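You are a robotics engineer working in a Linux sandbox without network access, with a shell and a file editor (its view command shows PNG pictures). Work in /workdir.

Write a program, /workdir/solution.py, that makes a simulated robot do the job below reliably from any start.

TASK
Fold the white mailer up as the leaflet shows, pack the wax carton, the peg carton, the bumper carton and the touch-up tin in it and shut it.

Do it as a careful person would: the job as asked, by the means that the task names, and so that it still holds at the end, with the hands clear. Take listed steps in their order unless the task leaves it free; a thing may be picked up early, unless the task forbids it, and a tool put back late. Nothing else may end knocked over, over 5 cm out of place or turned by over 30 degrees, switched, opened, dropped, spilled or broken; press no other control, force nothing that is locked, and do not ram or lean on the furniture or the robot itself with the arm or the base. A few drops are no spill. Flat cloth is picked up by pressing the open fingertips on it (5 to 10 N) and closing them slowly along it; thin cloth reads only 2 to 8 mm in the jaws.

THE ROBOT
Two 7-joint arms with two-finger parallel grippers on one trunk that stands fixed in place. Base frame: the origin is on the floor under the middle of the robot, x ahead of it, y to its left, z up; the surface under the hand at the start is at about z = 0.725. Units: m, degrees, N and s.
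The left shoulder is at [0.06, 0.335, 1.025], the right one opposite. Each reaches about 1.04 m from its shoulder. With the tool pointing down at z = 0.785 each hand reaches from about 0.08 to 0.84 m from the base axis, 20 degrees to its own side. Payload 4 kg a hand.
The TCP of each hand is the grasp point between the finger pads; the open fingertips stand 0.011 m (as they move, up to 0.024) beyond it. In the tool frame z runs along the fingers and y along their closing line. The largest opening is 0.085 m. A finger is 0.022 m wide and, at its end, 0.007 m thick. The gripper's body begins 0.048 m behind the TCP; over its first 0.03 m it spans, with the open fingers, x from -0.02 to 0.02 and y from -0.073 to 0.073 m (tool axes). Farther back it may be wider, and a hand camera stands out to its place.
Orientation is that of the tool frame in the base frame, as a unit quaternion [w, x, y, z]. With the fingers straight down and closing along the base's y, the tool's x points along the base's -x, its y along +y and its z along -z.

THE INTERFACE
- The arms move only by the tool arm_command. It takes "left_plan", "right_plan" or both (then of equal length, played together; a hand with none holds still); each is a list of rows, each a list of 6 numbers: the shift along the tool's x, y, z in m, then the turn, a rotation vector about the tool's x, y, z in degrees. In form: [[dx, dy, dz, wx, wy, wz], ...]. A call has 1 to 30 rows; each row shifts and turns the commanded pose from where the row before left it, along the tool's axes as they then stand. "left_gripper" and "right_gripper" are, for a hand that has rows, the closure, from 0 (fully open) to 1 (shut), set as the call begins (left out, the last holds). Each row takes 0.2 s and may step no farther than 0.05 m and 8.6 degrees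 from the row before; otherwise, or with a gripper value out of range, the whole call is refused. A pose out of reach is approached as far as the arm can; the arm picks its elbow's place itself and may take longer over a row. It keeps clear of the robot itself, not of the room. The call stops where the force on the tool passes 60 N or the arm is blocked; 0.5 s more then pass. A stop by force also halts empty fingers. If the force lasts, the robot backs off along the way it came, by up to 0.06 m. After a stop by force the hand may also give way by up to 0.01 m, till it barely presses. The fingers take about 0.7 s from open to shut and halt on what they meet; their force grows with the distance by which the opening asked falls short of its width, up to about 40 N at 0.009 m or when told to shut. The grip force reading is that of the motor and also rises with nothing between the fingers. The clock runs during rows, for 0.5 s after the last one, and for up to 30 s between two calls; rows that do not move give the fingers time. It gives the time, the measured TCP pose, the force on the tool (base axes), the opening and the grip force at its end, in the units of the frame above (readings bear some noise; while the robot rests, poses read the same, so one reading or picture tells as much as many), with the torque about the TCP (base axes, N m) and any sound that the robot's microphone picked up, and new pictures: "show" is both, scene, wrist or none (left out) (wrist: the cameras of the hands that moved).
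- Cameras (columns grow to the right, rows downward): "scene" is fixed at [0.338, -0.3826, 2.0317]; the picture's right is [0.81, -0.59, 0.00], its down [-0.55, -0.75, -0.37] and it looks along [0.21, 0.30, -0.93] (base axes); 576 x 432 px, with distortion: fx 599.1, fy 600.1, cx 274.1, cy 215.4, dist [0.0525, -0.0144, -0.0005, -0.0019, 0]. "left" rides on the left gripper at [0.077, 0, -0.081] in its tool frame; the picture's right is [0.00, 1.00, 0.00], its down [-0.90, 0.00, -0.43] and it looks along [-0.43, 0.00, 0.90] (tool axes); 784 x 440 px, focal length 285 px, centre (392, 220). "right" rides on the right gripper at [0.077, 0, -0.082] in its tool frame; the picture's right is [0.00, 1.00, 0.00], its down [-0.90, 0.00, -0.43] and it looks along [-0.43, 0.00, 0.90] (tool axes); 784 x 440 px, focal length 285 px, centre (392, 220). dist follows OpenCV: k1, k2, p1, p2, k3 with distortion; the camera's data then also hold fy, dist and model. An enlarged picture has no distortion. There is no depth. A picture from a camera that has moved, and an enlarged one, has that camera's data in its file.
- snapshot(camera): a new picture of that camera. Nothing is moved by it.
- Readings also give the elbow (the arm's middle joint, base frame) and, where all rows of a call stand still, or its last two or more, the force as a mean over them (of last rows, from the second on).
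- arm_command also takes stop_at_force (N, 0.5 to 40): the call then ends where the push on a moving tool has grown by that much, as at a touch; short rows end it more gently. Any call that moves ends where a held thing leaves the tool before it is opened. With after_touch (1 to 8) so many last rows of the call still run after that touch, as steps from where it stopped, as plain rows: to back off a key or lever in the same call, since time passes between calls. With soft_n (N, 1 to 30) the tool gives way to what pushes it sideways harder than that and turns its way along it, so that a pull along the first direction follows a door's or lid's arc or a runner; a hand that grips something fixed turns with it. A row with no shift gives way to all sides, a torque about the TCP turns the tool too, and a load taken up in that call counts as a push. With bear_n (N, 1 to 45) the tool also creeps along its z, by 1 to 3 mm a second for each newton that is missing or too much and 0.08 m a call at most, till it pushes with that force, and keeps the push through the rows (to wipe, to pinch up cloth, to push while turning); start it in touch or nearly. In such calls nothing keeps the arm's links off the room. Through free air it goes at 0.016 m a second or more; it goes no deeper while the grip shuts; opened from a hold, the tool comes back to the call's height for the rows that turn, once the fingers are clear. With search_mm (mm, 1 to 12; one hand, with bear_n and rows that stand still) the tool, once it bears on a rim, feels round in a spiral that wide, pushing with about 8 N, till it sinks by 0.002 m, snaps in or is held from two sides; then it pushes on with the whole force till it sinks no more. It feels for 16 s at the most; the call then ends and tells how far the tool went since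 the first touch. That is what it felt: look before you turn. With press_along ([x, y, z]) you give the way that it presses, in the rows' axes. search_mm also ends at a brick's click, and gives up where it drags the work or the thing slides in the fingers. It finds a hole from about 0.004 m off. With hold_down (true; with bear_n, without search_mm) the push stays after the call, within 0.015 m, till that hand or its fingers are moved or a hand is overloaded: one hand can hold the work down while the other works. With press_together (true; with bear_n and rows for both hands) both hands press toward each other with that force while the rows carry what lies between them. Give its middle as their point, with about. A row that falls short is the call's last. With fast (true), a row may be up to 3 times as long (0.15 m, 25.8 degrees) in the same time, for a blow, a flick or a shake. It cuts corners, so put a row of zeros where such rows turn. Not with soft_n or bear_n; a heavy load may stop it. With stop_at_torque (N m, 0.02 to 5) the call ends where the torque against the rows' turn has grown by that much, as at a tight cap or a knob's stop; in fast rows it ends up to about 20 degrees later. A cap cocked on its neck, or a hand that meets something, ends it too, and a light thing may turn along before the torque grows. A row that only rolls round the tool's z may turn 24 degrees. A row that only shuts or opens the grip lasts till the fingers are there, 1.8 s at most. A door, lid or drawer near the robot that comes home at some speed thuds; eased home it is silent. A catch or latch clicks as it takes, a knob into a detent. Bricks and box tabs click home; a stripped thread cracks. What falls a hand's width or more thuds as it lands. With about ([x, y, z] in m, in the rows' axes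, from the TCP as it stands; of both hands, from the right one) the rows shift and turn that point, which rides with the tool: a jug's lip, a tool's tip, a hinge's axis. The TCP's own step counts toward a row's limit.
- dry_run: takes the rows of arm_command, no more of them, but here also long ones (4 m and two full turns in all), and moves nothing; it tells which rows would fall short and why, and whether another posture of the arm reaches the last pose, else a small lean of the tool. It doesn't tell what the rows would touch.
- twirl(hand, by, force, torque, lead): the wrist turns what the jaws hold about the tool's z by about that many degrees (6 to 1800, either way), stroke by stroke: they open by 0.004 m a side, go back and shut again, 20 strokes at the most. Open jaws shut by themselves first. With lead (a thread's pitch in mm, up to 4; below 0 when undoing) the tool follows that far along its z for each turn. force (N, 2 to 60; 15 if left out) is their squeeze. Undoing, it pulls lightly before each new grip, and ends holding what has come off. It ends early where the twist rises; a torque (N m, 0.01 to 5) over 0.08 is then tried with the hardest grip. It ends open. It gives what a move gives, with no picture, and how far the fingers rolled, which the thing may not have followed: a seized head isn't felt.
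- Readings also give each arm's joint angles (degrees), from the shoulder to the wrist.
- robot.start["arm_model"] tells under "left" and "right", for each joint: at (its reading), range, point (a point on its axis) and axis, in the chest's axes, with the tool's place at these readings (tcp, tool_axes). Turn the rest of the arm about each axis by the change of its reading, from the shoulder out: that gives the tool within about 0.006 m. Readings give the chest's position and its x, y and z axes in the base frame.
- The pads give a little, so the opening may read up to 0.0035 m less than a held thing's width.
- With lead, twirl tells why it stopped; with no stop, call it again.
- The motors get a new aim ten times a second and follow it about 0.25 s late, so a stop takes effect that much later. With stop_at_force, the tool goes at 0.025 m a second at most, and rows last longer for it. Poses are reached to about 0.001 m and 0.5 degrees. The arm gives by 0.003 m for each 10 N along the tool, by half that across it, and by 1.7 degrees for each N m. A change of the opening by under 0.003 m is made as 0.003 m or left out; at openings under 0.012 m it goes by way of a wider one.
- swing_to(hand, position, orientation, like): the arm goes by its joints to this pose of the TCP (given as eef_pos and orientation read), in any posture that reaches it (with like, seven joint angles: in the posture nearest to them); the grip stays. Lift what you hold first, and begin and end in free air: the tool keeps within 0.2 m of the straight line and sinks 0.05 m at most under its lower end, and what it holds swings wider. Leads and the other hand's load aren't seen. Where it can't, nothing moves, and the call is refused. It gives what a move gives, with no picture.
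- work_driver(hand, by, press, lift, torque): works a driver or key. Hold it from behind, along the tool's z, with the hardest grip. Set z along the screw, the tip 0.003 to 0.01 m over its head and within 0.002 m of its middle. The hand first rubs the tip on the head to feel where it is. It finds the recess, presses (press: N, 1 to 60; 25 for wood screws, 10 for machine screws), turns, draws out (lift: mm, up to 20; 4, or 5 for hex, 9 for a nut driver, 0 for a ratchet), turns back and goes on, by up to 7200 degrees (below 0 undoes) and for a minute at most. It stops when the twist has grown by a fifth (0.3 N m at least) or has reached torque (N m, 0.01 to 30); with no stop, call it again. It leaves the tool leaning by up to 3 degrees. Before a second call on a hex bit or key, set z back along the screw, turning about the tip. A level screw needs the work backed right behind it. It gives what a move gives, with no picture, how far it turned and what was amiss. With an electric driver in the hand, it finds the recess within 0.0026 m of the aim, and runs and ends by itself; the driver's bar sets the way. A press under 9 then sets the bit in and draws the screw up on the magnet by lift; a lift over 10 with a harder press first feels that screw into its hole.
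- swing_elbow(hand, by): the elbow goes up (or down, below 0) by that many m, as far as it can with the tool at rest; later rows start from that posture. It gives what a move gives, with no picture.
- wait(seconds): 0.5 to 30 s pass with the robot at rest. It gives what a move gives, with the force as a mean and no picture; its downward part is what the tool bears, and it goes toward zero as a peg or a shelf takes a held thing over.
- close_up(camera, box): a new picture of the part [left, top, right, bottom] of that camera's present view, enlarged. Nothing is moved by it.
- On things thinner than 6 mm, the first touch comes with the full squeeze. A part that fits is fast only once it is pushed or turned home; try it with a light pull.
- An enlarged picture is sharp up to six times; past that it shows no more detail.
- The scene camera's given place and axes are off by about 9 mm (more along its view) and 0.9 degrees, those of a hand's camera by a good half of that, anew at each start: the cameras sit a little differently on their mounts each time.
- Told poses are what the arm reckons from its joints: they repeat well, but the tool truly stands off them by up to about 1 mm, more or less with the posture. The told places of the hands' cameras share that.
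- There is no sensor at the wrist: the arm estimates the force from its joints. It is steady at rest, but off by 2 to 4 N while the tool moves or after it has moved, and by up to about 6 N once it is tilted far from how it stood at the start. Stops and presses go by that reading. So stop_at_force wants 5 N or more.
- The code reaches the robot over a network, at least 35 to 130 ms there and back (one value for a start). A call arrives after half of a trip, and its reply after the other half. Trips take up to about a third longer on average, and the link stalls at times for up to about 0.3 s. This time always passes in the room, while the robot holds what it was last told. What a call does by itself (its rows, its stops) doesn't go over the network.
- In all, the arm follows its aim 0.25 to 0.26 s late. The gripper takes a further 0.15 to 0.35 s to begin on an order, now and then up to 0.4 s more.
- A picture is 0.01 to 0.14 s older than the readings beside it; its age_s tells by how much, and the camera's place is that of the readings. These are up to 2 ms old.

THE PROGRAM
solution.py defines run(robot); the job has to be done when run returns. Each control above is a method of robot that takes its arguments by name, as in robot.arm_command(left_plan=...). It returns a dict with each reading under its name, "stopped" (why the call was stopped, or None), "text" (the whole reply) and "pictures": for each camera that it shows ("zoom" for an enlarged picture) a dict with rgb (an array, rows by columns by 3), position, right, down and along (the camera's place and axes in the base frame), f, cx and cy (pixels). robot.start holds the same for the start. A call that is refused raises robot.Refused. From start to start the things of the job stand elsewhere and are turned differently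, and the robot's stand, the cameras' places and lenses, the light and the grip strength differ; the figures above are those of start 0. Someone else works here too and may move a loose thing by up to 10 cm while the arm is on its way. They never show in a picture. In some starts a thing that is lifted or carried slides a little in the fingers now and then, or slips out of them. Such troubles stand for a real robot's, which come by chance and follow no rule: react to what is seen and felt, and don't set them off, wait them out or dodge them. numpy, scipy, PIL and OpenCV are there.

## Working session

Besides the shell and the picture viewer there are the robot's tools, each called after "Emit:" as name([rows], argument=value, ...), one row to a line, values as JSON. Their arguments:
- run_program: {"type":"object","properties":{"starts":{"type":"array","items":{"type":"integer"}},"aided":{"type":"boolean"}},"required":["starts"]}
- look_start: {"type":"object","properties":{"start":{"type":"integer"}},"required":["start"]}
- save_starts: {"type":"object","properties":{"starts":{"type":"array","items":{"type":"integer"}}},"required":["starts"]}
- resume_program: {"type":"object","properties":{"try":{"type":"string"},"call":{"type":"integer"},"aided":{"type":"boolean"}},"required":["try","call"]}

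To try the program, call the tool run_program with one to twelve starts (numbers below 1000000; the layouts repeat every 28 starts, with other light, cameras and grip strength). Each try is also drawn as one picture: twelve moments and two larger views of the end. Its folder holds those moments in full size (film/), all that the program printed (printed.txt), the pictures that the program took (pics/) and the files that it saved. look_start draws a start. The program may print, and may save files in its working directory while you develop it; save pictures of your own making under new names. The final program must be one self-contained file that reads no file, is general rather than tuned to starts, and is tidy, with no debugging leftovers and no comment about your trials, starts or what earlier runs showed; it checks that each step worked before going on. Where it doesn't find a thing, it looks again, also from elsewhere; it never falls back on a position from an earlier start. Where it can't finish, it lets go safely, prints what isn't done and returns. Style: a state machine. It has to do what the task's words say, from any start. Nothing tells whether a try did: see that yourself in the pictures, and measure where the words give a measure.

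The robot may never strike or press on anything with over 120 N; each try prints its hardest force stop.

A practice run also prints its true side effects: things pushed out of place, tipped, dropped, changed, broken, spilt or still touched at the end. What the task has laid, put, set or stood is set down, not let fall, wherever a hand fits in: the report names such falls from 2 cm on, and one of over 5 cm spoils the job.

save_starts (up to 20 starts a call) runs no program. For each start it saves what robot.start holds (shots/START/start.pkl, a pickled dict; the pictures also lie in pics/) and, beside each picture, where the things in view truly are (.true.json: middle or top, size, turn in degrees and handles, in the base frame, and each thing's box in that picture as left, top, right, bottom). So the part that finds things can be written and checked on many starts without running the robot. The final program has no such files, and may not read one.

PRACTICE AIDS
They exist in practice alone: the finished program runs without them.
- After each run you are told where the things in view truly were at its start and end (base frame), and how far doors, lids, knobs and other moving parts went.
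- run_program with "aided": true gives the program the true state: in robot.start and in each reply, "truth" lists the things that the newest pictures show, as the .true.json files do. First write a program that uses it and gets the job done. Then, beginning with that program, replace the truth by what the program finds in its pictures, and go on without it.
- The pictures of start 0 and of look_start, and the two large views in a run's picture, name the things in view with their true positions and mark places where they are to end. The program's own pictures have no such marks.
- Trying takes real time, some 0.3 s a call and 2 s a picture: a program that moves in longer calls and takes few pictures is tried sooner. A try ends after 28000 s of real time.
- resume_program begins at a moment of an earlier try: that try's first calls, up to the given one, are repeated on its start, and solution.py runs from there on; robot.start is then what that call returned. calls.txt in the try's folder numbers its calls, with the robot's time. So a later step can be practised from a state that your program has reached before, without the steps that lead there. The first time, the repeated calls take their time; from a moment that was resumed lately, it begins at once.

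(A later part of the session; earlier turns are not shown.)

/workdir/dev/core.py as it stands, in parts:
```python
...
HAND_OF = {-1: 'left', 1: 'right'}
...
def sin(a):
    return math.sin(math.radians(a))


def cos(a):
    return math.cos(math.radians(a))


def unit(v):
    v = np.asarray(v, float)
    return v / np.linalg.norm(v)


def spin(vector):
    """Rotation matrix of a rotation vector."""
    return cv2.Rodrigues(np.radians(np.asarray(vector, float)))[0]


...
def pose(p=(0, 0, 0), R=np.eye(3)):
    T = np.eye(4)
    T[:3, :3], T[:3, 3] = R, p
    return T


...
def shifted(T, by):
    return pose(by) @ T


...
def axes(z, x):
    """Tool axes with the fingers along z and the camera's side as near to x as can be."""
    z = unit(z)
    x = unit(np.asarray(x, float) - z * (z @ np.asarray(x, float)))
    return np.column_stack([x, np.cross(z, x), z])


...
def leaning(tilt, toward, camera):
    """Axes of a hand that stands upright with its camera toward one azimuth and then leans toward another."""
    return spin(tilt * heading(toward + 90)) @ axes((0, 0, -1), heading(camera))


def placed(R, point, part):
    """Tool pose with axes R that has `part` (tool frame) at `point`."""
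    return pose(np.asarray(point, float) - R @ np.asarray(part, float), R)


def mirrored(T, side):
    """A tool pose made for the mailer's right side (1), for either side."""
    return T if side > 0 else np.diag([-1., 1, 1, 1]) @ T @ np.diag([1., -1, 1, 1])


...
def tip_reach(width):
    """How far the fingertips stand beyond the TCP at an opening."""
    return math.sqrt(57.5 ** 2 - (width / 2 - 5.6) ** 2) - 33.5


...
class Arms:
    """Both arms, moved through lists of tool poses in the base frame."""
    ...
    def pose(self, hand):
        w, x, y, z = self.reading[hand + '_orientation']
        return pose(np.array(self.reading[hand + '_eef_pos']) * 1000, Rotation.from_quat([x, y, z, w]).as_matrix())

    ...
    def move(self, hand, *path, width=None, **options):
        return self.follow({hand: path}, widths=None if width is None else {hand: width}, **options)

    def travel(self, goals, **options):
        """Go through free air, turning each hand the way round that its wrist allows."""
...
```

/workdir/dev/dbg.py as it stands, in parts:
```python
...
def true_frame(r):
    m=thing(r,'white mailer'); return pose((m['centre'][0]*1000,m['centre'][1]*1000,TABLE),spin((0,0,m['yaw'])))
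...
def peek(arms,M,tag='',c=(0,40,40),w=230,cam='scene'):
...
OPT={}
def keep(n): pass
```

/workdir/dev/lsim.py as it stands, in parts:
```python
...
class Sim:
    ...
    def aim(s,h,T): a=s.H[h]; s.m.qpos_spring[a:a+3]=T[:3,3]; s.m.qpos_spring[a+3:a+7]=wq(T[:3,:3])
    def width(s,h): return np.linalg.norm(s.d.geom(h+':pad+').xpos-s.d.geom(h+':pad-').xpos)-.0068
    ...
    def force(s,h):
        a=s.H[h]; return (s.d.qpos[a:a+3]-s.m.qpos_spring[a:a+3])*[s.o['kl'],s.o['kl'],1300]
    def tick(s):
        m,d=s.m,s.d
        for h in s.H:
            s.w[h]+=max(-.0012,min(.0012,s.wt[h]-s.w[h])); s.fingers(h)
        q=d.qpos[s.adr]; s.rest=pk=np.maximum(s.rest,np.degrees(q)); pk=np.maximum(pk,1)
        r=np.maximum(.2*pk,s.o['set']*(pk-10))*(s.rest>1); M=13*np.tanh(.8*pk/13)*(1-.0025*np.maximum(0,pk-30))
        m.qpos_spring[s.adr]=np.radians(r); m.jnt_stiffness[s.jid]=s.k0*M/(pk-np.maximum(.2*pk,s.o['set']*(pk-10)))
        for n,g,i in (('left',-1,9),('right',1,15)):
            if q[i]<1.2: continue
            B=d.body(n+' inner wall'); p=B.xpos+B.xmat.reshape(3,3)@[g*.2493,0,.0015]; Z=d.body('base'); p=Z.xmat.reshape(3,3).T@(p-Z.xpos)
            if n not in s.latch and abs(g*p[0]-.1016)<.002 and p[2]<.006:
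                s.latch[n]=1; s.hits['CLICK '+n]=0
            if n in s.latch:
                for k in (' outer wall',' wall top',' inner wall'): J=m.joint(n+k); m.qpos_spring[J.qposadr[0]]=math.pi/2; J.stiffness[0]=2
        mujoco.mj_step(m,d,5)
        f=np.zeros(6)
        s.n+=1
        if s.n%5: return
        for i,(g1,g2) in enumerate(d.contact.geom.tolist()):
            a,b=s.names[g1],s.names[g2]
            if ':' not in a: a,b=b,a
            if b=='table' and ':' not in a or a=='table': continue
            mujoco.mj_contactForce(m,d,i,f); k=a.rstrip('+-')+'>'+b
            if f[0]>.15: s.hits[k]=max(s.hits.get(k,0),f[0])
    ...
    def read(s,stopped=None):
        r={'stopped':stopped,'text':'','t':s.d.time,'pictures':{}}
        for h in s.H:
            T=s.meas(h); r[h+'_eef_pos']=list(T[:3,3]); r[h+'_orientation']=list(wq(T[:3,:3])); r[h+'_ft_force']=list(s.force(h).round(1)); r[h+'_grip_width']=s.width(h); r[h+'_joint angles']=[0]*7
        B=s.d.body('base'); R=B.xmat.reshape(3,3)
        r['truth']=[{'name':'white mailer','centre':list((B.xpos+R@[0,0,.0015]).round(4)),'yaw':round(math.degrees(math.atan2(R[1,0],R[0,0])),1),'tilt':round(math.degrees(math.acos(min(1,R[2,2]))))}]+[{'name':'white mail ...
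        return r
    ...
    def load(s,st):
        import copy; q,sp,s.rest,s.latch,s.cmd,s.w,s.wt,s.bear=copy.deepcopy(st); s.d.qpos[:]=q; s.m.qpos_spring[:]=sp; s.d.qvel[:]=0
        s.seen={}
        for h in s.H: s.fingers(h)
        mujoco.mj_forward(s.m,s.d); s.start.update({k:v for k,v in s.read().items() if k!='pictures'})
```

View /workdir/start0/pics/000_scene.png

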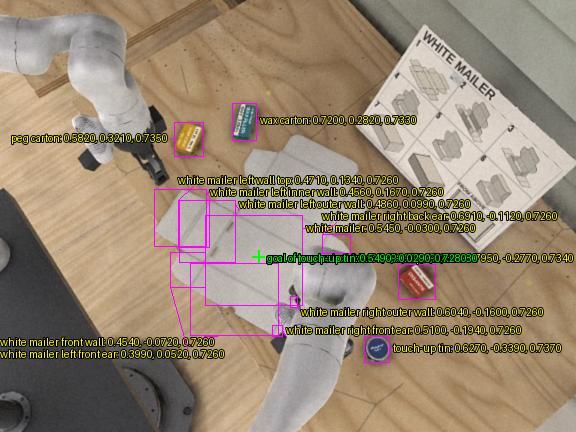

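```bash
cd /workdir; ls runs pics; ls runs/*/pics | head -60; cat dev/mk.sh dev/last.sh dev/mont.py; sed -n 1,152p dev/lib0.py
```

```text
pics:

runs:
003_start6
004_start23
005_start23
006_start23
007_start23
008_start23
009_start23
010_start23
011_start23
012_start23
013_start23
014_start23
015_start23
016_start23
016_start25
017_start23
018_start23
018_start25
019_start23
019_start25
020_start23
runs/003_start6/pics:
000_left.json
000_left.png
000_right.json
000_right.png
000_scene.json
000_scene.png
001_zoom.json
001_zoom.png
002_zoom.json
002_zoom.png
003_zoom.json
003_zoom.png
004_zoom.json
004_zoom.png
005_zoom.json
005_zoom.png
006_zoom.json
006_zoom.png

runs/004_start23/pics:
000_left.json
000_left.png
000_right.json
000_right.png
000_scene.json
000_scene.png
002_zoom.json
002_zoom.png
003_zoom.json
003_zoom.png
004_zoom.json
004_zoom.png
005_zoom.json
005_zoom.png
006_zoom.json
006_zoom.png
007_zoom.json
007_zoom.png
008_zoom.json
008_zoom.png
009_zoom.json
009_zoom.png
010_zoom.json
010_zoom.png
011_left.json
011_left.png
011_right.json
011_right.png
011_scene.json
011_scene.png
012_right.json
012_right.png
012_scene.json
012_scene.png
013_left.json
013_left.png
014_zoom.json
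014_zoom.png
016_zoom.json
#!/bin/bash
cd /workdir/dev; cat "$@" > ../solution.py; python3 -m py_compile ../solution.py && echo built
#!/bin/bash
ls -d /workdir/runs/* | sort -V | tail -1
import sys,glob
from PIL import Image, ImageDraw
def mont(files,out,cols=3,scale=1):
    ims=[Image.open(f).convert('RGB') for f in files]
    w=max(i.size[0] for i in ims); h=max(i.size[1] for i in ims)
    rows=(len(ims)+cols-1)//cols
    W=Image.new('RGB',(w*cols,h*rows))
    for k,(i,f) in enumerate(zip(ims,files)):
        ImageDraw.Draw(i).text((3,3),f.split('/')[-1],fill=(255,0,0))
        W.paste(i,((k%cols)*w,(k//cols)*h))
    if scale!=1: W=W.resize((int(W.size[0]*scale),int(W.size[1]*scale)),Image.LANCZOS)
    W.save(out)
if __name__=='__main__':
    mont(sys.argv[3:],'/tmp/a.png',int(sys.argv[1]),float(sys.argv[2]))
import json, time, math
import numpy as np, cv2
from scipy.spatial.transform import Rotation as Rot
np.set_printoptions(precision=4, suppress=True, linewidth=160)
HANDS=('left','right')
def unit(v):
    v=np.asarray(v,float); return v/np.linalg.norm(v)
def rot(axis,deg): return Rot.from_rotvec(unit(axis)*math.radians(deg)).as_matrix()
def pose(p,R):
    T=np.eye(4); T[:3,:3]=R; T[:3,3]=p; return T
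def frame(z,y):
    z=unit(z); y=np.asarray(y,float); y=unit(y-z*(y@z)); return np.column_stack([np.cross(y,z),y,z])
def frame_zx(z,x):
    z=unit(z); x=np.asarray(x,float); x=unit(x-z*(x@z)); return np.column_stack([x,np.cross(z,x),z])
def q2R(q): return Rot.from_quat([q[1],q[2],q[3],q[0]]).as_matrix()
def R2q(R):
    q=Rot.from_matrix(R).as_quat(); return [float(q[3]),float(q[0]),float(q[1]),float(q[2])]
def row(A,B):
    d=A[:3,:3].T@(B[:3,3]-A[:3,3]); w=np.degrees(Rot.from_matrix(A[:3,:3].T@B[:3,:3]).as_rotvec())
    return [float(v) for v in (*d,*w)]
def blend(A,B,s):
    w=Rot.from_matrix(A[:3,:3].T@B[:3,:3]).as_rotvec()
    return pose(A[:3,3]+(B[:3,3]-A[:3,3])*s, A[:3,:3]@Rot.from_rotvec(w*s).as_matrix())
def nsteps(A,B,step,turn):
    r=row(A,B); return max(1,math.ceil(np.linalg.norm(r[:3])/step-1e-6),math.ceil(np.linalg.norm(r[3:])/turn-1e-6))
class Bot:
    def __init__(s,robot):
        s.r=robot; s.last=robot.start; s.truth=robot.start.get('truth')
        s.cmd={h:s.meas(h) for h in HANDS}; s.arm=arms(robot.start) if 'arm_model' in robot.start else None
    def meas(s,h): return pose(s.last[h+'_eef_pos'],q2R(s.last[h+'_orientation']))
    def took(s,r):
        if 'left_eef_pos' in r: s.last=r
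        if r.get('truth'): s.truth=r['truth']
        return r
    def move(s,left=None,right=None,step=0.04,turn=8,grip=None,show=None,hold=0,**kw):
        way={h:([w] if isinstance(w,np.ndarray) and w.ndim==2 else list(w)) for h,w in (('left',left),('right',right)) if w is not None}
        n=max(len(w) for w in way.values())
        pts={h:[] for h in way}; cur={h:s.cmd[h] for h in way}
        for i in range(n):
            tg={h:w[min(i,len(w)-1)] for h,w in way.items()}
            k=max(nsteps(cur[h],tg[h],step,turn) for h in way)
            for h in way:
                pts[h]+=[blend(cur[h],tg[h],(j+1)/k) for j in range(k)]; cur[h]=tg[h]
        for h in way: pts[h]+=[pts[h][-1]]*hold
        N=len(next(iter(pts.values())))
        for i in range(0,N,30):
            a=dict(kw)
            for h in way:
                seq=[s.cmd[h]]+pts[h][i:i+30]
                a[h+'_plan']=[row(x,y) for x,y in zip(seq,seq[1:])]
                if grip and h in grip and i==0: a[h+'_gripper']=grip[h]
            if show and i+30>=N: a['show']=show
            r=s.took(s.r.arm_command(**a))
            for h in way: s.cmd[h]=pts[h][min(i+29,N-1)]
            if r['stopped']:
                log('  stopped:',r['stopped'][:70])
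                for h in way: s.cmd[h]=s.meas(h)
                break
        return r
    def err(s,h): return np.array(row(s.cmd[h],s.meas(h)))
    def thing(s,n):
        for t in s.truth or []:
            if t['name']==n: return t
    def angles(s):
        return {t['name'].replace('white mailer ',''):t['now'] for t in s.truth or [] if 'now' in t}
def project(pic,P):
    d=np.asarray(P,float)-pic['position']; x=d@pic['right']/(d@pic['along']); y=d@pic['down']/(d@pic['along'])
    if 'dist' in pic:
        k1,k2,p1,p2,k3=pic['dist']; r2=x*x+y*y; g=1+k1*r2+k2*r2**2+k3*r2**3
        x,y=x*g+2*p1*x*y+p2*(r2+2*x*x), y*g+p1*(r2+2*y*y)+2*p2*x*y
    return np.stack([pic['cx']+pic['f']*x,pic['cy']+pic.get('fy',pic['f'])*y],-1)
DOWN=frame([0,0,-1],[0,1,0])
class Arm:
    def __init__(s,model,chest):
        s.at=np.radians(model['at']); s.lim=np.radians(model['range'])
        s.pt=np.array(model['point'])+chest; s.ax=np.array([unit(a) for a in model['axis']])
        s.T0=pose(np.array(model['tcp'])+chest,Rot.from_matrix(np.array(model['tool_axes']).T).as_matrix())
        s.K=np.array([[[0,-a[2],a[1]],[a[2],0,-a[0]],[-a[1],a[0],0]] for a in s.ax]); s.K2=s.K@s.K
    def fk(s,q):
        d=q-s.at; Rs=np.eye(3)+np.sin(d)[:,None,None]*s.K+(1-np.cos(d))[:,None,None]*s.K2
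        R=np.eye(3); t=np.zeros(3); P=np.empty((7,3)); A=np.empty((7,3))
        for i in range(7):
            P[i]=R@s.pt[i]+t; A[i]=R@s.ax[i]
            R=R@Rs[i]; t=P[i]-R@s.pt[i]
        return pose(t,R)@s.T0,P,A
    def ik(s,T,q,iters=60,pull=0.15):
        q=np.array(q,float); mid=s.lim.mean(1); half=(s.lim[:,1]-s.lim[:,0])/2
        for k in range(iters):
            F,P,A=s.fk(q)
            e=np.r_[T[:3,3]-F[:3,3],0.3*cv2.Rodrigues(T[:3,:3]@F[:3,:3].T)[0].ravel()]
            J=np.vstack([np.cross(A,F[:3,3]-P).T,0.3*A.T])
            Ji=J.T@np.linalg.inv(J@J.T+1e-4*np.eye(6))
            u=(q-mid)/half; dq=Ji@e
            if k<iters-6: dq+=(np.eye(7)-Ji@J)@(-pull*u**7*3)
            m=np.abs(dq).max()
            q=np.clip(q+dq*min(1,0.3/max(m,1e-9)),s.lim[:,0],s.lim[:,1])
            if m<2e-4: break
        return q,np.linalg.norm(e)
def arms(start): return {h:Arm(start['arm_model'][h],np.array(start['chest position'])) for h in HANDS}
def swing(b,h,T,seeds=()):
    a=b.arm[h]; q0=np.radians(b.last[h+'_joint angles']); best=None
    for q7 in (q0[6],-2.,0.,2.):
        qs=a.at.copy(); qs[6]=q7
        q,e=a.ik(T,qs); mg=np.minimum(q-a.lim[:,0],a.lim[:,1]-q).min()
        c=e*100-min(mg,.5)+.3*np.abs(q-q0)[:6].sum()+(1 if q[5]<0 else 0)
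        if best is None or c<best[0]: best=(c,q)
    r=b.took(b.r.swing_to(hand=h,position=[float(v) for v in T[:3,3]],orientation=R2q(T[:3,:3]),like=[float(v) for v in np.degrees(best[1])]))
    b.cmd[h]=T if not r['stopped'] else b.meas(h)
    return r
TABLE=.725
def tipz(w): return float(np.interp(w,[0,.02,.043,.064,.085],[.024,.0238,.0215,.0172,.011]))
LOG=open('log.txt','w')
def log(*a): print(*a,file=LOG,flush=True)
def mailer(b):
    m=b.thing('white mailer'); c=np.array(m['centre']); yaw=m['yaw']
    pts=[];
    ref={'left inner wall':(-.2167,0),'right inner wall':(.2167,0),'left wall top':(-.18,0),'right wall top':(.18,0),'left front ear':(-.135,-.0993),'right front ear':(.135,-.0993)}
    return pose([c[0],c[1],TABLE],rot([0,0,1],yaw))
def at(M,tip,z,x,off=(0,0,.024)):
    R=frame_zx(z,x); return M@pose(np.array(tip)*1e-3-R@np.array(off),R)
def lean(deg,az):
    t,a=math.radians(deg),math.radians(az); return np.array([-math.sin(t)*math.cos(a),-math.sin(t)*math.sin(a),-math.cos(t)])
def state(b,tag='',cam='scene'):
    b.took(b.r.snapshot(camera=cam)); m=b.thing('white mailer')
    log(tag,m and (m['centre'],m['yaw'],m['tilt']),{k:v for k,v in b.angles().items() if abs(v)>.5},'F',b.last['left_ft_force'],b.last['right_ft_force'])
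def zoom(b,M,tag='',c=(0,60,30),w=.24):
    sc=b.scene; P=(M@np.r_[np.array(c)*1e-3,1])[:3]; u=project(sc,P); k=w*sc['f']/((P-sc['position'])@sc['along'])
    box=[max(0,u[0]-k*1.33),max(0,u[1]-k),min(576,u[0]+k*1.33),min(432,u[1]+k)]
    b.took(b.r.close_up(camera='scene',box=[int(v) for v in box])); m=b.thing('white mailer')
    log(tag,m and (m['centre'],m['yaw'],m['tilt']),{k:v for k,v in b.angles().items() if abs(v)>.5},'F',b.last['left_ft_force'],b.last['right_ft_force'])
def tip_in(b,h,M,off=(0,0,.024)): return ((np.linalg.inv(M)@b.meas(h))@np.r_[off,1])[:3]*1000
def shifted(T,d): T=T.copy(); T[:3,3]+=d; return T
def split(h,R):
    z=R[:,2]; ax=np.cross([0,0,-1],z); s=np.linalg.norm(ax)
    tilt=ax/s*math.atan2(s,-z[2]) if s>1e-9 else np.zeros(3)
    Y=Rot.from_rotvec(-tilt).as_matrix()@R@DOWN.T; yaw=math.degrees(math.atan2(Y[1,0],Y[0,0]))
    return tilt,((yaw+35)%360-35 if h=='left' else (yaw+325)%360-325)
def way(h,A,B,n=None):
    (t0,y0),(t1,y1)=split(h,A[:3,:3]),split(h,B[:3,:3])
    n=n or max(1,math.ceil((abs(y1-y0)+np.degrees(np.linalg.norm(t1-t0)))/8),math.ceil(np.linalg.norm(A[:3,3]-B[:3,3])/.04))
    return [pose(A[:3,3]+(B[:3,3]-A[:3,3])*s,Rot.from_rotvec(t0+(t1-t0)*s).as_matrix()@rot([0,0,1],y0+(y1-y0)*s)@DOWN) for s in np.arange(1,n+1)/n]
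def travel(b,left=None,right=None,**kw):
    tg={h:T for h,T in (('left',left),('right',right)) if T is not None}
    n=max(len(way(h,b.cmd[h],T)) for h,T in tg.items())
    r=b.move(**{h:way(h,b.cmd[h],T,n) for h,T in tg.items()},step=.049,turn=8.5,**kw)
    for h in tg:
        e=b.err(h)
        if np.linalg.norm(e[:3])>.004 or np.linalg.norm(e[3:])>2:
            log('SHORT',h,e,b.last[h+'_joint angles'],[l for l in r['text'].split('\n') if 'reach' in l or 'short' in l]); raise SystemExit
    return r
def hold(b,h,n=15):
    return b.move(**{h:b.cmd[h]},hold=3,bear_n=n,hold_down=True,press_along=[float(v) for v in b.cmd[h][:3,:3].T@[0,0,-1]])
```

```bash
cd /workdir; python3 dev/mont.py 3 0.7 runs/003_start6/pics/00[1-6]_zoom.png; python3 -c "
from PIL import Image; print(Image.open('/tmp/a.png').size)"; python3 - <<'E'
import json
t=json.load(open('/workdir/shots/23/pics/000_scene.true.json'))
print(json.dumps(t)[:3500])
E
```

```text
(1209, 609)
{"time_s": 0.0, "things": [{"name": "white mailer", "centre": [0.572, -0.053, 0.726], "size": [0.216, 0.133, 0.003], "yaw": -88.0, "tilt": 0, "foot_top_z": [0.725, 0.728], "box": [206, 249, 284, 303]}, {"name": "wax carton", "centre": [0.752, 0.289, 0.733], "size": [0.09, 0.04, 0.017], "yaw": -166.0, "tilt": 0, "foot_top_z": [0.725, 0.742], "box": [116, 198, 137, 231]}, {"name": "white mailer inside", "top": [0.576, -0.053, 0.728], "size": [0.172, 0.106], "yaw": -88.0}, {"name": "peg carton", "centre": [0.716, 0.172, 0.735], "size": [0.07, 0.045, 0.02], "yaw": 169.0, "tilt": 0, "foot_top_z": [0.725, 0.745], "box": [155, 213, 178, 240]}, {"name": "bumper carton", "centre": [0.694, -0.319, 0.734], "size": [0.06, 0.05, 0.018], "yaw": 143.0, "tilt": 0, "foot_top_z": [0.725, 0.743], "box": [323, 218, 349, 245]}, {"name": "touch-up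 tin", "centre": [0.863, -0.296, 0.737], "size": [0.05, 0.05, 0.025], "yaw": 59.0, "tilt": 0, "foot_top_z": [0.725, 0.75], "box": [316, 167, 334, 186]}, {"name": "white mailer left inner wall", "centre": [0.563, 0.164, 0.726], "handles": [[0.562, 0.189, 0.726]], "moves": "turns", "axis": [1.0, 0.04, 0.0], "pivot": [0.564, 0.13, 0.726], "now": 0.0, "shut_open": [90.0, 0.0], "box": [155, 256, 180, 303]}, {"name": "white mailer left wall top", "centre": [0.565, 0.127, 0.726], "moves": "turns", "axis": [1.0, 0.04, 0.0], "pivot": [0.565, 0.123, 0.726], "now": 0.0, "shut_open": [90.0, 0.0], "box": [179, 256, 182, 303]}, {"name": "white mailer left outer wall", "centre": [0.566, 0.089, 0.726], "moves": "turns", "axis": [1.0, 0.04, 0.0], "pivot": [0.567, 0.055, 0.726], "now": 0.0, "shut_open": [90.0, 0.0], "box": [181, 254, 207, 305]}, {"name": "white mailer left front ear", "centre": [0.467, 0.078, 0.726], "handles": [[0.47, 0.103, 0.726]], "moves": "turns", "axis": [1.0, 0.04, 0.0], "pivot": [0.466, 0.048, 0.726], "now": -0.0, "shut_open": [90.0, 0.0], "box": [185, 304, 208, 327]}, {"name": "white mailer left back ear", "centre": [0.665, 0.086, 0.726], "handles": [[0.66, 0.11, 0.726]], "moves": "turns", "axis": [1.0, 0.04, 0.0], "pivot": [0.669, 0.056, 0.726], "now": 0.0, "shut_open": [90.0, 0.0], "box": [185, 231, 208, 254]}, {"name": "white mailer front wall", "centre": [0.471, -0.057, 0.726], "moves": "turns", "axis": [-0.04, 1.0, 0.0], "pivot": [0.505, -0.056, 0.726], "now": 0.0, "shut_open": [90.0, 0.0], "box": [207, 297, 285, 328]}, {"name": "white mailer right front ear", "centre": [0.478, -0.192, 0.726], "handles": [[0.483, -0.216, 0.726]], "moves": "turns", "axis": [-1.0, -0.04, 0.0], "pivot": [0.475, -0.162, 0.726], "now": -0.0, "shut_open": [90.0, 0.0], "box": [283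, 297, 307, 322]}, {"name": "white mailer right inner wall", "centre": [0.58, -0.269, 0.726], "handles": [[0.581, -0.295, 0.726]], "moves": "turns", "axis": [-1.0, -0.04, 0.0], "pivot": [0.579, -0.236, 0.726], "now": 0.0, "shut_open": [90.0, 0.0], "box": [307, 249, 335, 295]}, {"name": "white mailer right wall top", "centre": [0.579, -0.233, 0.726], "moves": "turns", "axis": [-1.0, -0.04, 0.0], "pivot": [0.579, -0.229, 0.726], "now": 0.0, "shut_open": [90.0, 0.0], "box": [305, 249, 310, 295]}, {"name": "white mailer right outer wall", "centre": [0.577, -0.195, 0.726], "moves": "turns", "axis": [-1.0, -0.04, 0.0], "pivot": [0.576, -0.161, 0.726], "now": 0.0, "shut_open": [90.0, 0.0], "box": [282, 248, 309, 297]}]}
```

View /tmp/a.png

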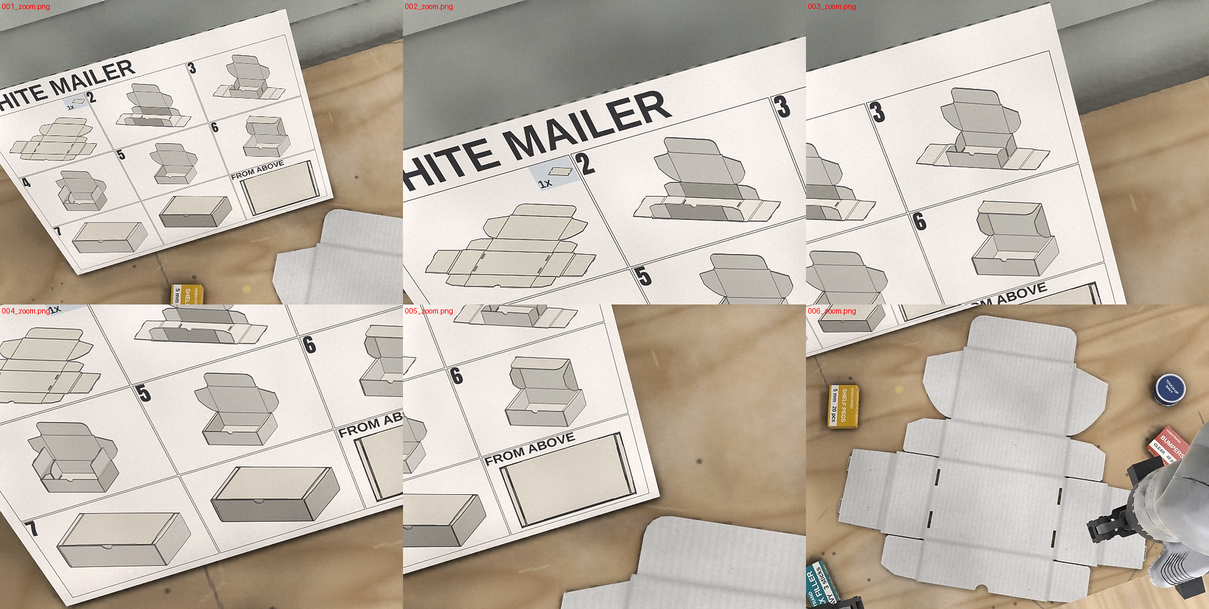

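```bash
cd /workdir/dev; python3 - <<'E'
s=open('lsim.py').read()
s=s.replace("q=d.qpos[s.adr]; s.rest=pk=np.maximum(s.rest,np.degrees(q)); pk=np.maximum(pk,1)",
"q=d.qpos[s.adr]; s.rest=pk=np.maximum(np.minimum(s.rest,np.maximum(np.degrees(q)+25,0)/s.o['set']+10),np.degrees(q)); pk=np.maximum(pk,1)")
s=s.replace("if b=='table' and ':' not in a or a=='table': continue","if b=='table' and ':' not in a or a=='table' or a[:-1]==b[:-1]: continue")
open('lsim.py','w').write(s)
E
cp f1.py f1_old.py
cat > f1.py <<'E'


# ---------------------------------------------------------------- fingers on card

UP = np.array([0, 0, 1.])
SHOULDER = {'left': (60, 335), 'right': (60, -335)}


def pressing(R, width, point, normal, finger=0):
    """Pose with axes R whose fingertips (or the one on side `finger` of the tool's y) rest on a face at `point`."""
    n = R.T @ normal
    middle, half = (finger * (width / 2 + 3.4), 3.4) if finger else (0, width / 2 + 6.8)
    return placed(R, point + normal * (11 * abs(n[0]) + half * abs(n[1])), (0, middle, tip_reach(width)))


def tip_at(R, point, width=0):
    return placed(R, point, (0, 0, tip_reach(width)))


class Edge:
    """A free edge of the flat blank, with poses in its frame: x inward, z up."""

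    def __init__(self, M, point, inward, width=32):
        self.frame, self.width = M @ pose((*point, 0), spin((0, 0, inward))), width

    def corners(self, a, b, tilt=0):
        """The leading corners of the two fingertips at (inward, up) a and b."""
        du, dz = b[0] - a[0], b[1] - a[1]
        y = unit((du, -math.sqrt((self.width + 6.8) ** 2 - du ** 2 - dz ** 2), dz))
        z = np.array([sin(tilt), 0, -cos(tilt)])
        z = unit(z - y * (y @ z))
        middle = ((a[0] + b[0]) / 2, 0, (a[1] + b[1]) / 2)
        return self.frame @ placed(np.column_stack([np.cross(y, z), y, z]), middle, (11, 0, tip_reach(self.width)))

    def above(self, height=120):
        return self.corners((-9, height), (-9, height))

    def rocked(self, inward, tilt):
        return self.corners(*[(inward, .5 + 22 * sin(tilt))] * 2, tilt)

    def ramp(self, length, angle, tilt, bite):
        """The sides of the fingers carry the edge of a panel that is raised by `angle`."""
        reach = length - bite
        tip = (length - reach * cos(angle) - 1.5 * sin(angle) + 8 * sin(tilt),
               2.5 + reach * sin(angle) - 1.5 * cos(angle) - 8 * cos(tilt))
        return self.corners(tip, tip, tilt)

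    def face(self, hinge, angle, radius, tilt):
        """The fingertips on the outside of a panel that turns about the hinge (inward, up)."""
        normal = np.array([-sin(angle), 0, -cos(angle)])
        point = (hinge[0], 0, hinge[1]) + radius * np.array([-cos(angle), 0, sin(angle)]) + 1.5 * normal
        return self.frame @ pressing(leaning(tilt, 180, 0), self.width, point, normal)


def take_edge(arms, hand, edge, bite):
    """One fingertip lifts the edge by friction, the other slips under it, and the hand rocks in."""
    at = edge.corners
    arms.move(hand, at((-7, 4), (-11, 5)), rest=1)
    arms.move(hand, at((-7, -1.5), (-11, 1)), rest=1)
    arms.move(hand, at((bite, -1.5), (bite - 4, 1)), step=4, turn=6, rest=1)
    arms.move(hand, at((bite, 5.5), (bite - 4, .5)), at((bite, 5.5), (bite, 0)), at((bite - 3, 5.5), (bite, 0)),
              at((bite - 2, 2.5), (bite, 2.5), 7), edge.rocked(bite + 1, 14), edge.rocked(bite + 3, 22), step=3, turn=4)


def hold(arms, hand, T, depth=30):
    """Press down on the card at T; the arm's give makes the force."""
    arms.move(hand, shifted(T, (0, 0, 3)), rest=1)
    back = unit(SHOULDER[hand] - T[:2, 3]) * (0 if OPT else .4)
    arms.move(hand, T, shifted(T, np.r_[back, -1] * depth), step=6, rest=1)


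def let_go(arms, hand, T, height=150):
    for _ in range(3):
        if not arms.move(hand, T, shifted(T, (0, 0, 10)), step=15) and not arms.move(hand, shifted(T, (0, 0, height))):
            return


def holder(M, side, point, tilt):
    """Shut fingers on the card at `point`, leaning toward their own side, the camera looking across."""
    return M @ mirrored(pressing(leaning(tilt, 0, 180), 0, np.array([*point, 3.]), UP), side)


def raise_front(arms, M, rep):
    edge, length = Edge(M, (-45, -135), 90), 68.4
    H = holder(M, 1, (70, 24), 25)
    arms.travel({'right': shifted(H, (0, 0, 150)), 'left': edge.above()}, widths={'left': edge.width, 'right': 0})
    hold(arms, 'right', H); rep('held')
    take_edge(arms, 'left', edge, 8); rep('edge')
    arms.move('left', *[edge.ramp(length, *k) for k in ((20, 28, 6), (25, 32, 6), (30, 35, 5), (40, 35, 5), (55, 35, 4))], step=4, turn=4)
    arc = lambda t: edge.face((length, 1.5), t, 52, np.interp(t, [60, 120], [35, 0]))
    arms.move('left', *map(arc, range(60, 156, 5)), rest=2); rep('peak')
    arms.move('left', *map(arc, range(150, 59, -10)), edge.face((length, 1.5), 45, 60, 30))
    arms.move('left', shifted(arms.aim['left'], M[:3, :3] @ (0, -30, 120)))
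    let_go(arms, 'right', H); rep('rest')


def behind_lid(M, angle, x, radius, R):
    normal = np.array([0, sin(angle), -cos(angle)])
    point = (x, 66.4, 1.5) + radius * np.array([0, cos(angle), sin(angle)]) + 1.5 * normal
    return M @ pressing(R, 0, point, normal)


def raise_back(arms, M, rep):
    edge = Edge(M, (156.6, 214), 180, 26)
    H = holder(M, -1, (70, -5), 25)
    arms.travel({'left': shifted(H, (0, 0, 150)), 'right': edge.above()}, widths={'left': 0, 'right': edge.width})
    hold(arms, 'left', H); rep('held')
    take_edge(arms, 'right', edge, 5); rep('edge')
    def under(angle, lean, roll, depth, radius=152):
        R = spin((roll, 0, 0)) @ leaning(lean, 0, 180)
        point = (154, 66.4, 1.5) + radius * np.array([0, cos(angle), sin(angle)])
        return M @ placed(R, point, (11, 0, tip_reach(edge.width) - depth))
    way = [(10, 32, 5, 10), (14, 42, 10, 16), (20, 52, 16, 24), (30, 60, 24, 30), (45, 65, 32, 32), (60, 65, 42, 32), (80, 65, 58, 32), (100, 65, 72, 32)]
    arms.move('right', *[under(*k) for k in way[:4]], step=8, turn=5); rep('30')
    arms.move('right', *[under(*k) for k in way[4:]], step=15); rep('100')
    arms.move('right', *[under(*k) for k in way[:3:-1]], under(35, 65, 28, 32)); rep('rest')
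    let_go(arms, 'left', H, 100)
    H = holder(M, -1, (215, 0), 25)
    arms.travel({'left': shifted(H, (0, 0, 100))})
    hold(arms, 'left', H, 18)
    R = axes((-.82, -.25, -.5), (0, -1, 0))
    arms.move('right', under(45, 65, 32, 32), behind_lid(M, 65, 120, 110, R), behind_lid(M, 80, 95, 95, R), step=15); rep('80')
    arms.move('right', *[behind_lid(M, t, 82, 88, R) for t in range(90, 151, 5)], step=15, rest=2); rep('peak')
    arms.move('right', *[behind_lid(M, t, 82, 88, R) for t in range(140, 79, -10)], behind_lid(M, 65, 120, 100, R), behind_lid(M, 60, 200, 100, R)); rep('rest')
    return H


def ear_pose(M, side, end, angle, lean, clear=0, wall=80):
    """The shut fingers low on the outside of an ear (end: -1 front, 1 back) that is folded by `angle`."""
    inward = np.array([0, -end * sin(wall), cos(wall)])
    normal = np.array([sin(angle), 0, 0]) - cos(angle) * inward
    point = (105, end * 68.5, 0) + 44 * (np.array([cos(angle), 0, 0]) + sin(angle) * inward) + (1.5 + clear) * normal
    level = unit(normal * (1, 1, 0))
    R = leaning(lean, 0, -90)
    if end > 0:
        R = spin((np.interp(angle, [90, 150], [0, 8]), 0, 0)) @ R
    return M @ mirrored(pressing(R, 0, point * (1, 1, 0) + (0, 0, 13), level), side)


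def fold_ears(arms, M, side, rep):
    hand = HAND_OF[side]
    for end in (1, -1):
        at = lambda angle, clear=0: ear_pose(M, side, end, angle, np.interp(angle, [0, 90, 150], [45, 22, 0]), clear)
        start = at(0, 22)
        outside = shifted(start, M[:3, :3] @ (side * 60, 0, 30))
        arms.travel({hand: shifted(outside, (0, 0, 0 if end > 0 else 40))}, widths={hand: 0})
        arms.move(hand, outside, start, step=25); rep('start')
        arms.move(hand, *map(at, range(0, 161, 10)), step=15, rest=1); rep('peak')
        arms.move(hand, *map(at, range(150, 59, -15)), shifted(at(60), M[:3, :3] @ (side * 70, -end * 20, 40))); rep('rest')


ROLL = [(90, 45, 28, 55), (100, 46, 21, 55), (110, 45, 15, 49), (120, 44, 10, 44), (130, 43, 6, 39), (140, 42, 4, 34),
        (150, 40, 2, 28), (160, 39, 1, 22), (170, 38, 0, 16), (180, 36, 0, 9.7)]


def roll_pose(wall, roll, radius, tilt, width):
    """One fingertip on the inner wall, rolled over the outer wall's top; the other outside the outer wall."""
    way = lambda a: np.array([cos(a), 0, sin(a)])
    normal = way(wall + roll - 90)
    point = (108.3, 0, 1.5) + 68 * way(wall) + 6.7 * way(wall + roll / 2) + radius * way(wall + roll) + 1.5 * normal
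    R = leaning(tilt, 0, -90)
    return pressing(R, width, point, normal, -1 if R[0, 1] > 0 else 1)


def raise_side(arms, M, side, rep):
    hand, length = HAND_OF[side], 142.3
    edge = Edge(M, (side * 250.6, 0), 90 + 90 * side)
    arms.travel({hand: edge.above()}, widths={hand: edge.width})
    take_edge(arms, hand, edge, 5); rep('edge')
    arms.move(hand, *[edge.ramp(length, *k) for k in ((10, 20, 6), (14, 28, 5), (20, 35, 5), (30, 40, 5), (40, 45, 5), (50, 50, 6))], step=8, turn=5)
    arms.move(hand, *[edge.face((length, 1.5), t, r, 50) for t, r in ((60, 112), (70, 118), (80, 122), (90, 124))], step=12, rest=1); rep('90')
    top = lambda t: edge.face((length + 1, 69.5), t, 56, np.interp(t, [90, 200], [50, 25]))
    arms.move(hand, *map(top, range(100, 151, 10)), step=12, rest=1); rep('150')
    arms.move(hand, *map(top, range(160, 201, 10)), step=12, rest=1); rep('200')
    arms.move(hand, *map(top, range(180, 119, -20)), edge.face((length, 1.5), 70, 120, 45), edge.face((length, 1.5), 45, 150, 40)); rep('rest')


def roll_side(arms, M, side, rep):
    hand = HAND_OF[side]
    at = lambda *k: M @ mirrored(roll_pose(*k), side)
    arms.travel({hand: shifted(at(45, 55, 45, 28, 55), M[:3, :3] @ (side * 35, 0, 10))}, widths={hand: 55})
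    arms.move(hand, *[at(w, r, 45, 28, 55) for w, r in ((50, 58), (65, 62), (80, 66), (90, 72))], step=10, rest=1); rep('72')
    arms.move(hand, at(90, *ROLL[0]), at(90, *ROLL[1]), step=6, turn=5, rest=1); rep('100')
    for k in ROLL[2:]:
        arms.move(hand, at(90, *k), width=k[3], rest=1)
        if k[0] in (130, 150, 170, 180): rep(f'{k[0]} w{arms.width(hand):.1f}')
    arms.move(hand, arms.aim[hand], width=0, rest=3); rep(f'shut w{arms.width(hand):.1f} ' + str(arms.reading.get('sound', '')))
    arms.move(hand, arms.aim[hand], width=30, rest=3); rep('open')
    arms.move(hand, shifted(arms.aim[hand], (0, 0, 100))); rep('out')
E
cat > x1.py <<'E'
def run(robot):
    arms = Arms(robot); M = true_frame(robot.start)
    rep = lambda t: peek(arms, M, t, c=(20, 40, 60), w=200)
    raise_front(arms, M, rep); keep('front')
    M = true_frame(rep('M'))
    H = raise_back(arms, M, rep)
    M = true_frame(rep('M'))
    fold_ears(arms, M, 1, rep)
    let_go(arms, 'left', H); keep('ears1')
E
python3 lrun.py "draw=dict(az=-50,el=25,c=(60,50,90),span=620,size=(300,230)),cols=6,centre=(.53,0)" core.py dbg.py f1.py x1.py
```

```text
held | 530 0 0 -90.0   |
edge | 533 0 0 -91.0  FW=12 | l:pad>FW=9
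peak | 534 0 0 -91.5  FW=145 LFE=-7 RFE=-7 | l:pad>FW=10 r:coupler>FW=4 ROW>RFE=11 LFE>base=45 RFE>base=45 LOW>LFE=11
rest | 534 0 0 -91.5  FW=76 | LFE>base=45 RFE>base=45 l:pad>FW=9 r:coupler>FW=6 LOW>LFE=10 ROW>RFE=10
M | 534 0 0 -91.5  FW=76 |
held | 534 0 0 -91.5  FW=76 |
edge | 535 1 0 -90.8  FW=76 RLW=6 | r:pad>RLW=6
30 | 536 2 0 -90.2  FW=76 BW=16 L=8 RLW=24 | r:pad>RLW=4
100 | 532 0 0 -92.0  FW=76 BW=88 L=9 RLW=23 | r:pad>RLW=3
rest | 531 0 0 -92.3  FW=76 BW=33 RLW=10 | r:pad>RLW=3 r:spring>RLW=0
80 | 501 38 0 -97.4  FW=76 BW=56 RLW=14 | r:spring>RLW=1 l:pad>LIW=12 r:pad>RLW=11 r:knuckle>RLW=33 r:back>RLW=3
peak | 484 39 0 -102.4  FW=76 BW=96 L=4 RBE=7 RLW=15 | r:knuckle>RLW=26 r:pad>RLW=9 r:back>RLW=4 l:pad>LIW=14 r:spring>RLW=19 r:coupler>RLW=17 r:pad>lid=2 r:pad>RBE=4 r:pad>BW=4
rest | 482 39 0 -103.2  FW=76 BW=42 RLW=13 | r:pad>BW=0 r:pad>RLW=3 r:pad>RBE=1 l:pad>LIW=12 LOW>LFE=0 LOW>LBE=0 r:spring>RLW=2 r:coupler>RLW=1
M | 482 39 0 -103.2  FW=76 BW=42 RLW=13 |
start | 481 49 0 -103.3  FW=76 BW=33 RLW=13 | l:pad>LIW=12 r:pad>RBE=23 r:back>RBE=1
peak | 467 152 0 -111.9  FW=76 BW=24 RLW=13 | r:pad>RBE=26 l:pad>LIW=12 r:back>RBE=15 l:pad>LWT=11 l:pad>LOW=21
rest | 464 152 0 -113.6  FW=76 BW=42 RLW=13 | r:pad>RBE=20 r:back>RBE=2
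start | 464 152 0 -113.7  FW=76 BW=42 RLW=13 |
peak | 464 151 0 -113.8  FW=76 BW=42 RLW=13 |
rest | 464 151 0 -113.8  FW=76 BW=42 RLW=13 |
sim 82 real 15
```

View /tmp/a.png

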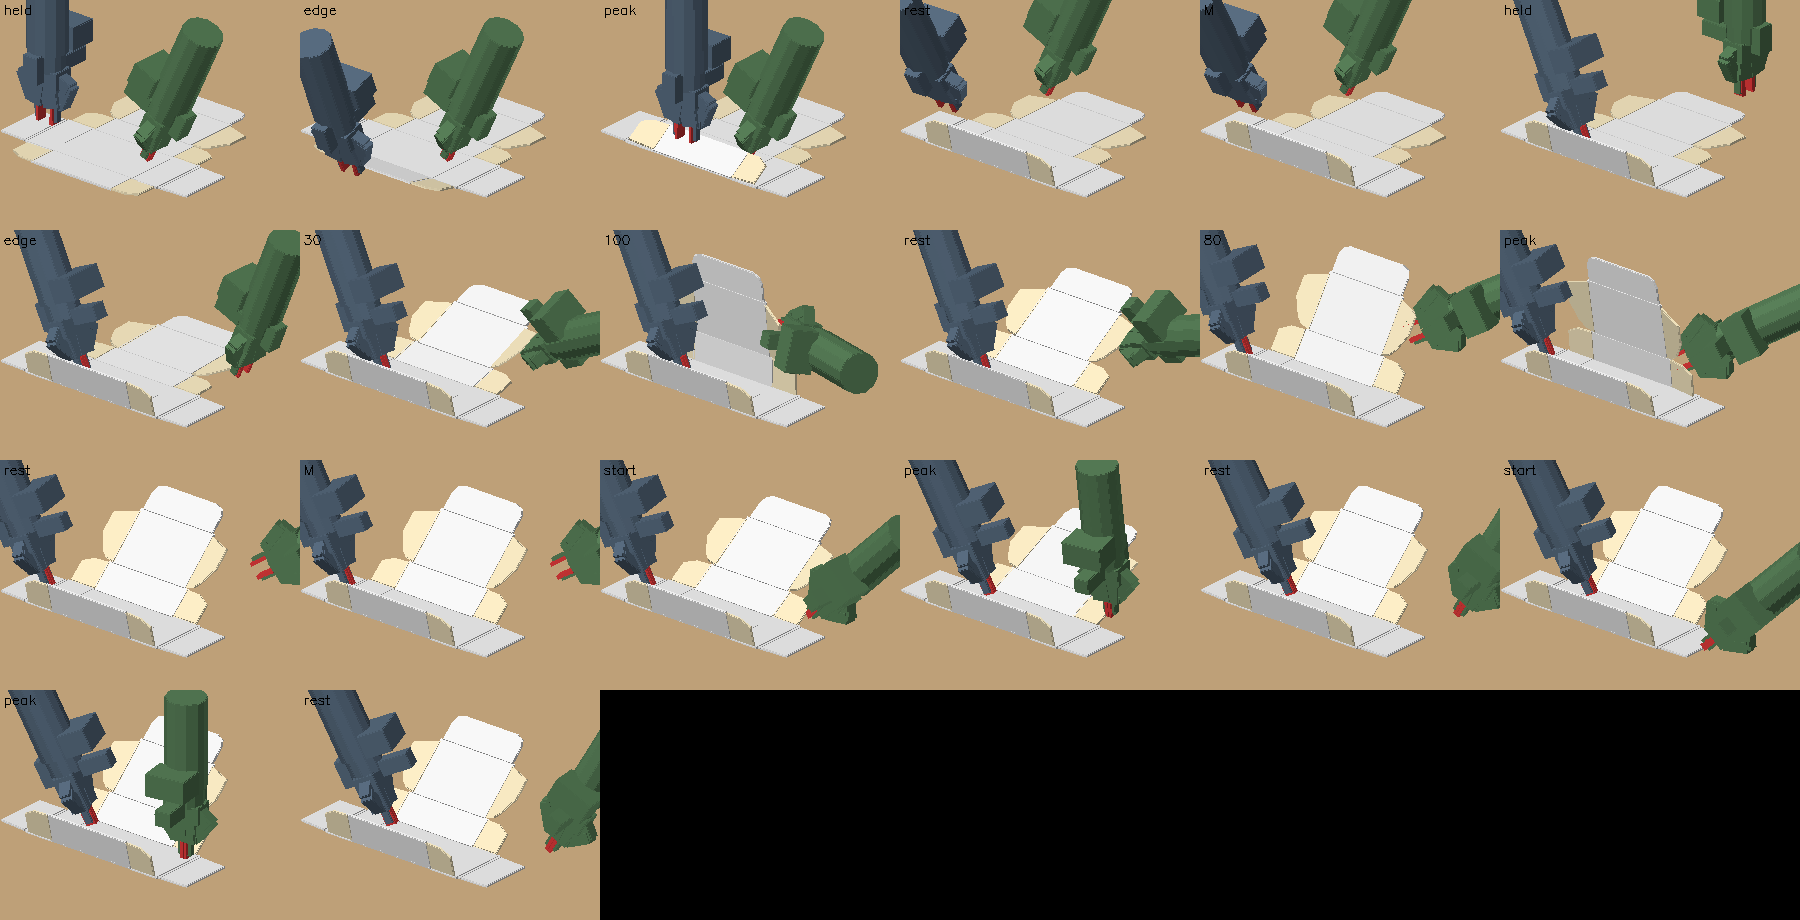

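```bash
cd /workdir/dev; ls -la f1.py x1.py
```

```text
-rw-r--r-- 1 agent agent 10074 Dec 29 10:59 f1.py
-rw-r--r-- 1 agent agent   338 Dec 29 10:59 x1.py
```

```bash
cd /workdir/dev; python3 - <<'E'
s=open('f1.py').read()
a=s.index('def behind_lid'); b=s.index('def ear_pose')
s=s[:a]+'''def behind_lid(M, angle, x, radius, lean, camera=180, width=0):
    """The right hand's fingertips on the outside of the back wall and lid, raised as one by `angle`."""
    normal = np.array([0, sin(angle), -cos(angle)])
    point = (x, 66.4, 1.5) + radius * np.array([0, cos(angle), sin(angle)]) + 1.5 * normal
    return M @ pressing(leaning(lean, 0, camera), width, point, normal)


def raise_back(arms, M, rep):
    edge = Edge(M, (156.6, 214), 180, 26)
    H = holder(M, -1, (70, -5), 25)
    arms.travel({'left': shifted(H, (0, 0, 150)), 'right': edge.above()}, widths={'left': 0, 'right': edge.width})
    hold(arms, 'left', H); rep('held')
    take_edge(arms, 'right', edge, 5); rep('edge')
    arms.move('right', *[behind_lid(M, t, x, 148, lean, width=edge.width) for t, x, lean in ((5, 146, 32), (9, 143, 42), (15, 138, 50), (25, 134, 50))], step=8, turn=5); rep('25')
    wing = lambda t: behind_lid(M, t, 132, 148, 50)
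    arms.move('right', *map(wing, range(35, 106, 10)), step=20, width=0); rep('105')
    arms.move('right', *map(wing, range(95, 29, -15))); rep('rest')
    let_go(arms, 'left', H, 100)
    H = holder(M, -1, (215, 0), 25)
    arms.travel({'left': shifted(H, (0, 0, 100))})
    hold(arms, 'left', H, 22)
    way = [*map(wing, range(45, 106, 15))] + [behind_lid(M, *k) for k in ((115, 130, 148, 35, 160), (125, 125, 145, 15, 125), (130, 115, 135, 0, 90))]
    arms.move('right', *way, step=25); rep('130')
    arms.move('right', *[behind_lid(M, t, x, r, 0, 90) for t, x, r in ((130, 80, 120), (132, 75, 90), (140, 75, 85), (150, 75, 85))], step=15, rest=2); rep('peak')
    arms.move('right', behind_lid(M, 130, 75, 90, 0, 90), behind_lid(M, 122, 100, 125, 0, 90), *way[:-4:-1], *map(wing, (90, 75, 60)), behind_lid(M, 55, 200, 148, 50), step=25); rep('rest')
    return H


'''+s[b:]
s=s.replace("H = holder(M, 1, (70, 24), 25)","H = holder(M, 1, (70, 36), 25)")
open('f1.py','w').write(s)
E
python3 lrun.py "draw=dict(az=-50,el=25,c=(60,50,90),span=620,size=(270,200)),cols=6,centre=(.53,0)" core.py dbg.py f1.py x1.py
```

```text
held | 530 0 0 -90.0   |
edge | 533 0 0 -91.1  FW=12 | l:pad>FW=8
peak | 534 1 0 -91.5  FW=145 LFE=-7 RFE=-7 | l:pad>FW=10 ROW>RFE=11 LOW>LFE=11 LFE>base=47 RFE>base=47
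rest | 534 1 0 -91.6  FW=76 | LFE>base=43 RFE>base=43 l:pad>FW=9 LOW>LFE=10 ROW>RFE=10
M | 534 1 0 -91.6  FW=76 |
held | 534 1 0 -91.6  FW=76 |
edge | 535 2 0 -90.9  FW=76 RLW=6 | r:pad>RLW=5
25 | 537 3 0 -89.4  FW=76 BW=12 L=4 RLW=34 | r:pad>RLW=6
105 | 534 1 0 -90.9  FW=76 BW=79 L=10 RLW=61 | r:pad>RLW=3
rest | 534 1 0 -90.9  FW=76 BW=20 RLW=23 | r:pad>RLW=2
130 | 529 1 0 -90.8  FW=76 BW=33 RLW=29 | r:pad>RLW=1 l:pad>LIW=14
peak | 529 1 0 -90.8  FW=76 BW=33 RLW=29 | l:pad>LIW=14
rest | 529 1 0 -90.8  FW=76 BW=33 RLW=29 | l:pad>LIW=14
M | 529 1 0 -90.8  FW=76 BW=33 RLW=29 |
start | 528 9 0 -90.5  FW=76 BW=23 RLW=29 | l:pad>LIW=15 r:pad>RBE=22
peak | 491 100 0 -96.9  FW=76 BW=29 RLW=29 | r:pad>RBE=31 l:pad>LIW=15 l:pad>LWT=17 l:pad>LOW=16 r:back>RBE=6
rest | 490 98 0 -97.7  FW=76 BW=33 RLW=29 | r:pad>RBE=23 l:pad>LOW=15 r:back>RBE=0
start | 490 98 0 -97.8  FW=76 BW=33 RLW=29 | l:pad>LOW=14
peak | 490 97 0 -97.8  FW=76 BW=33 RLW=29 | l:pad>LOW=14
rest | 490 97 0 -97.8  FW=76 BW=33 RLW=29 | l:pad>LOW=14
sim 87 real 14
```

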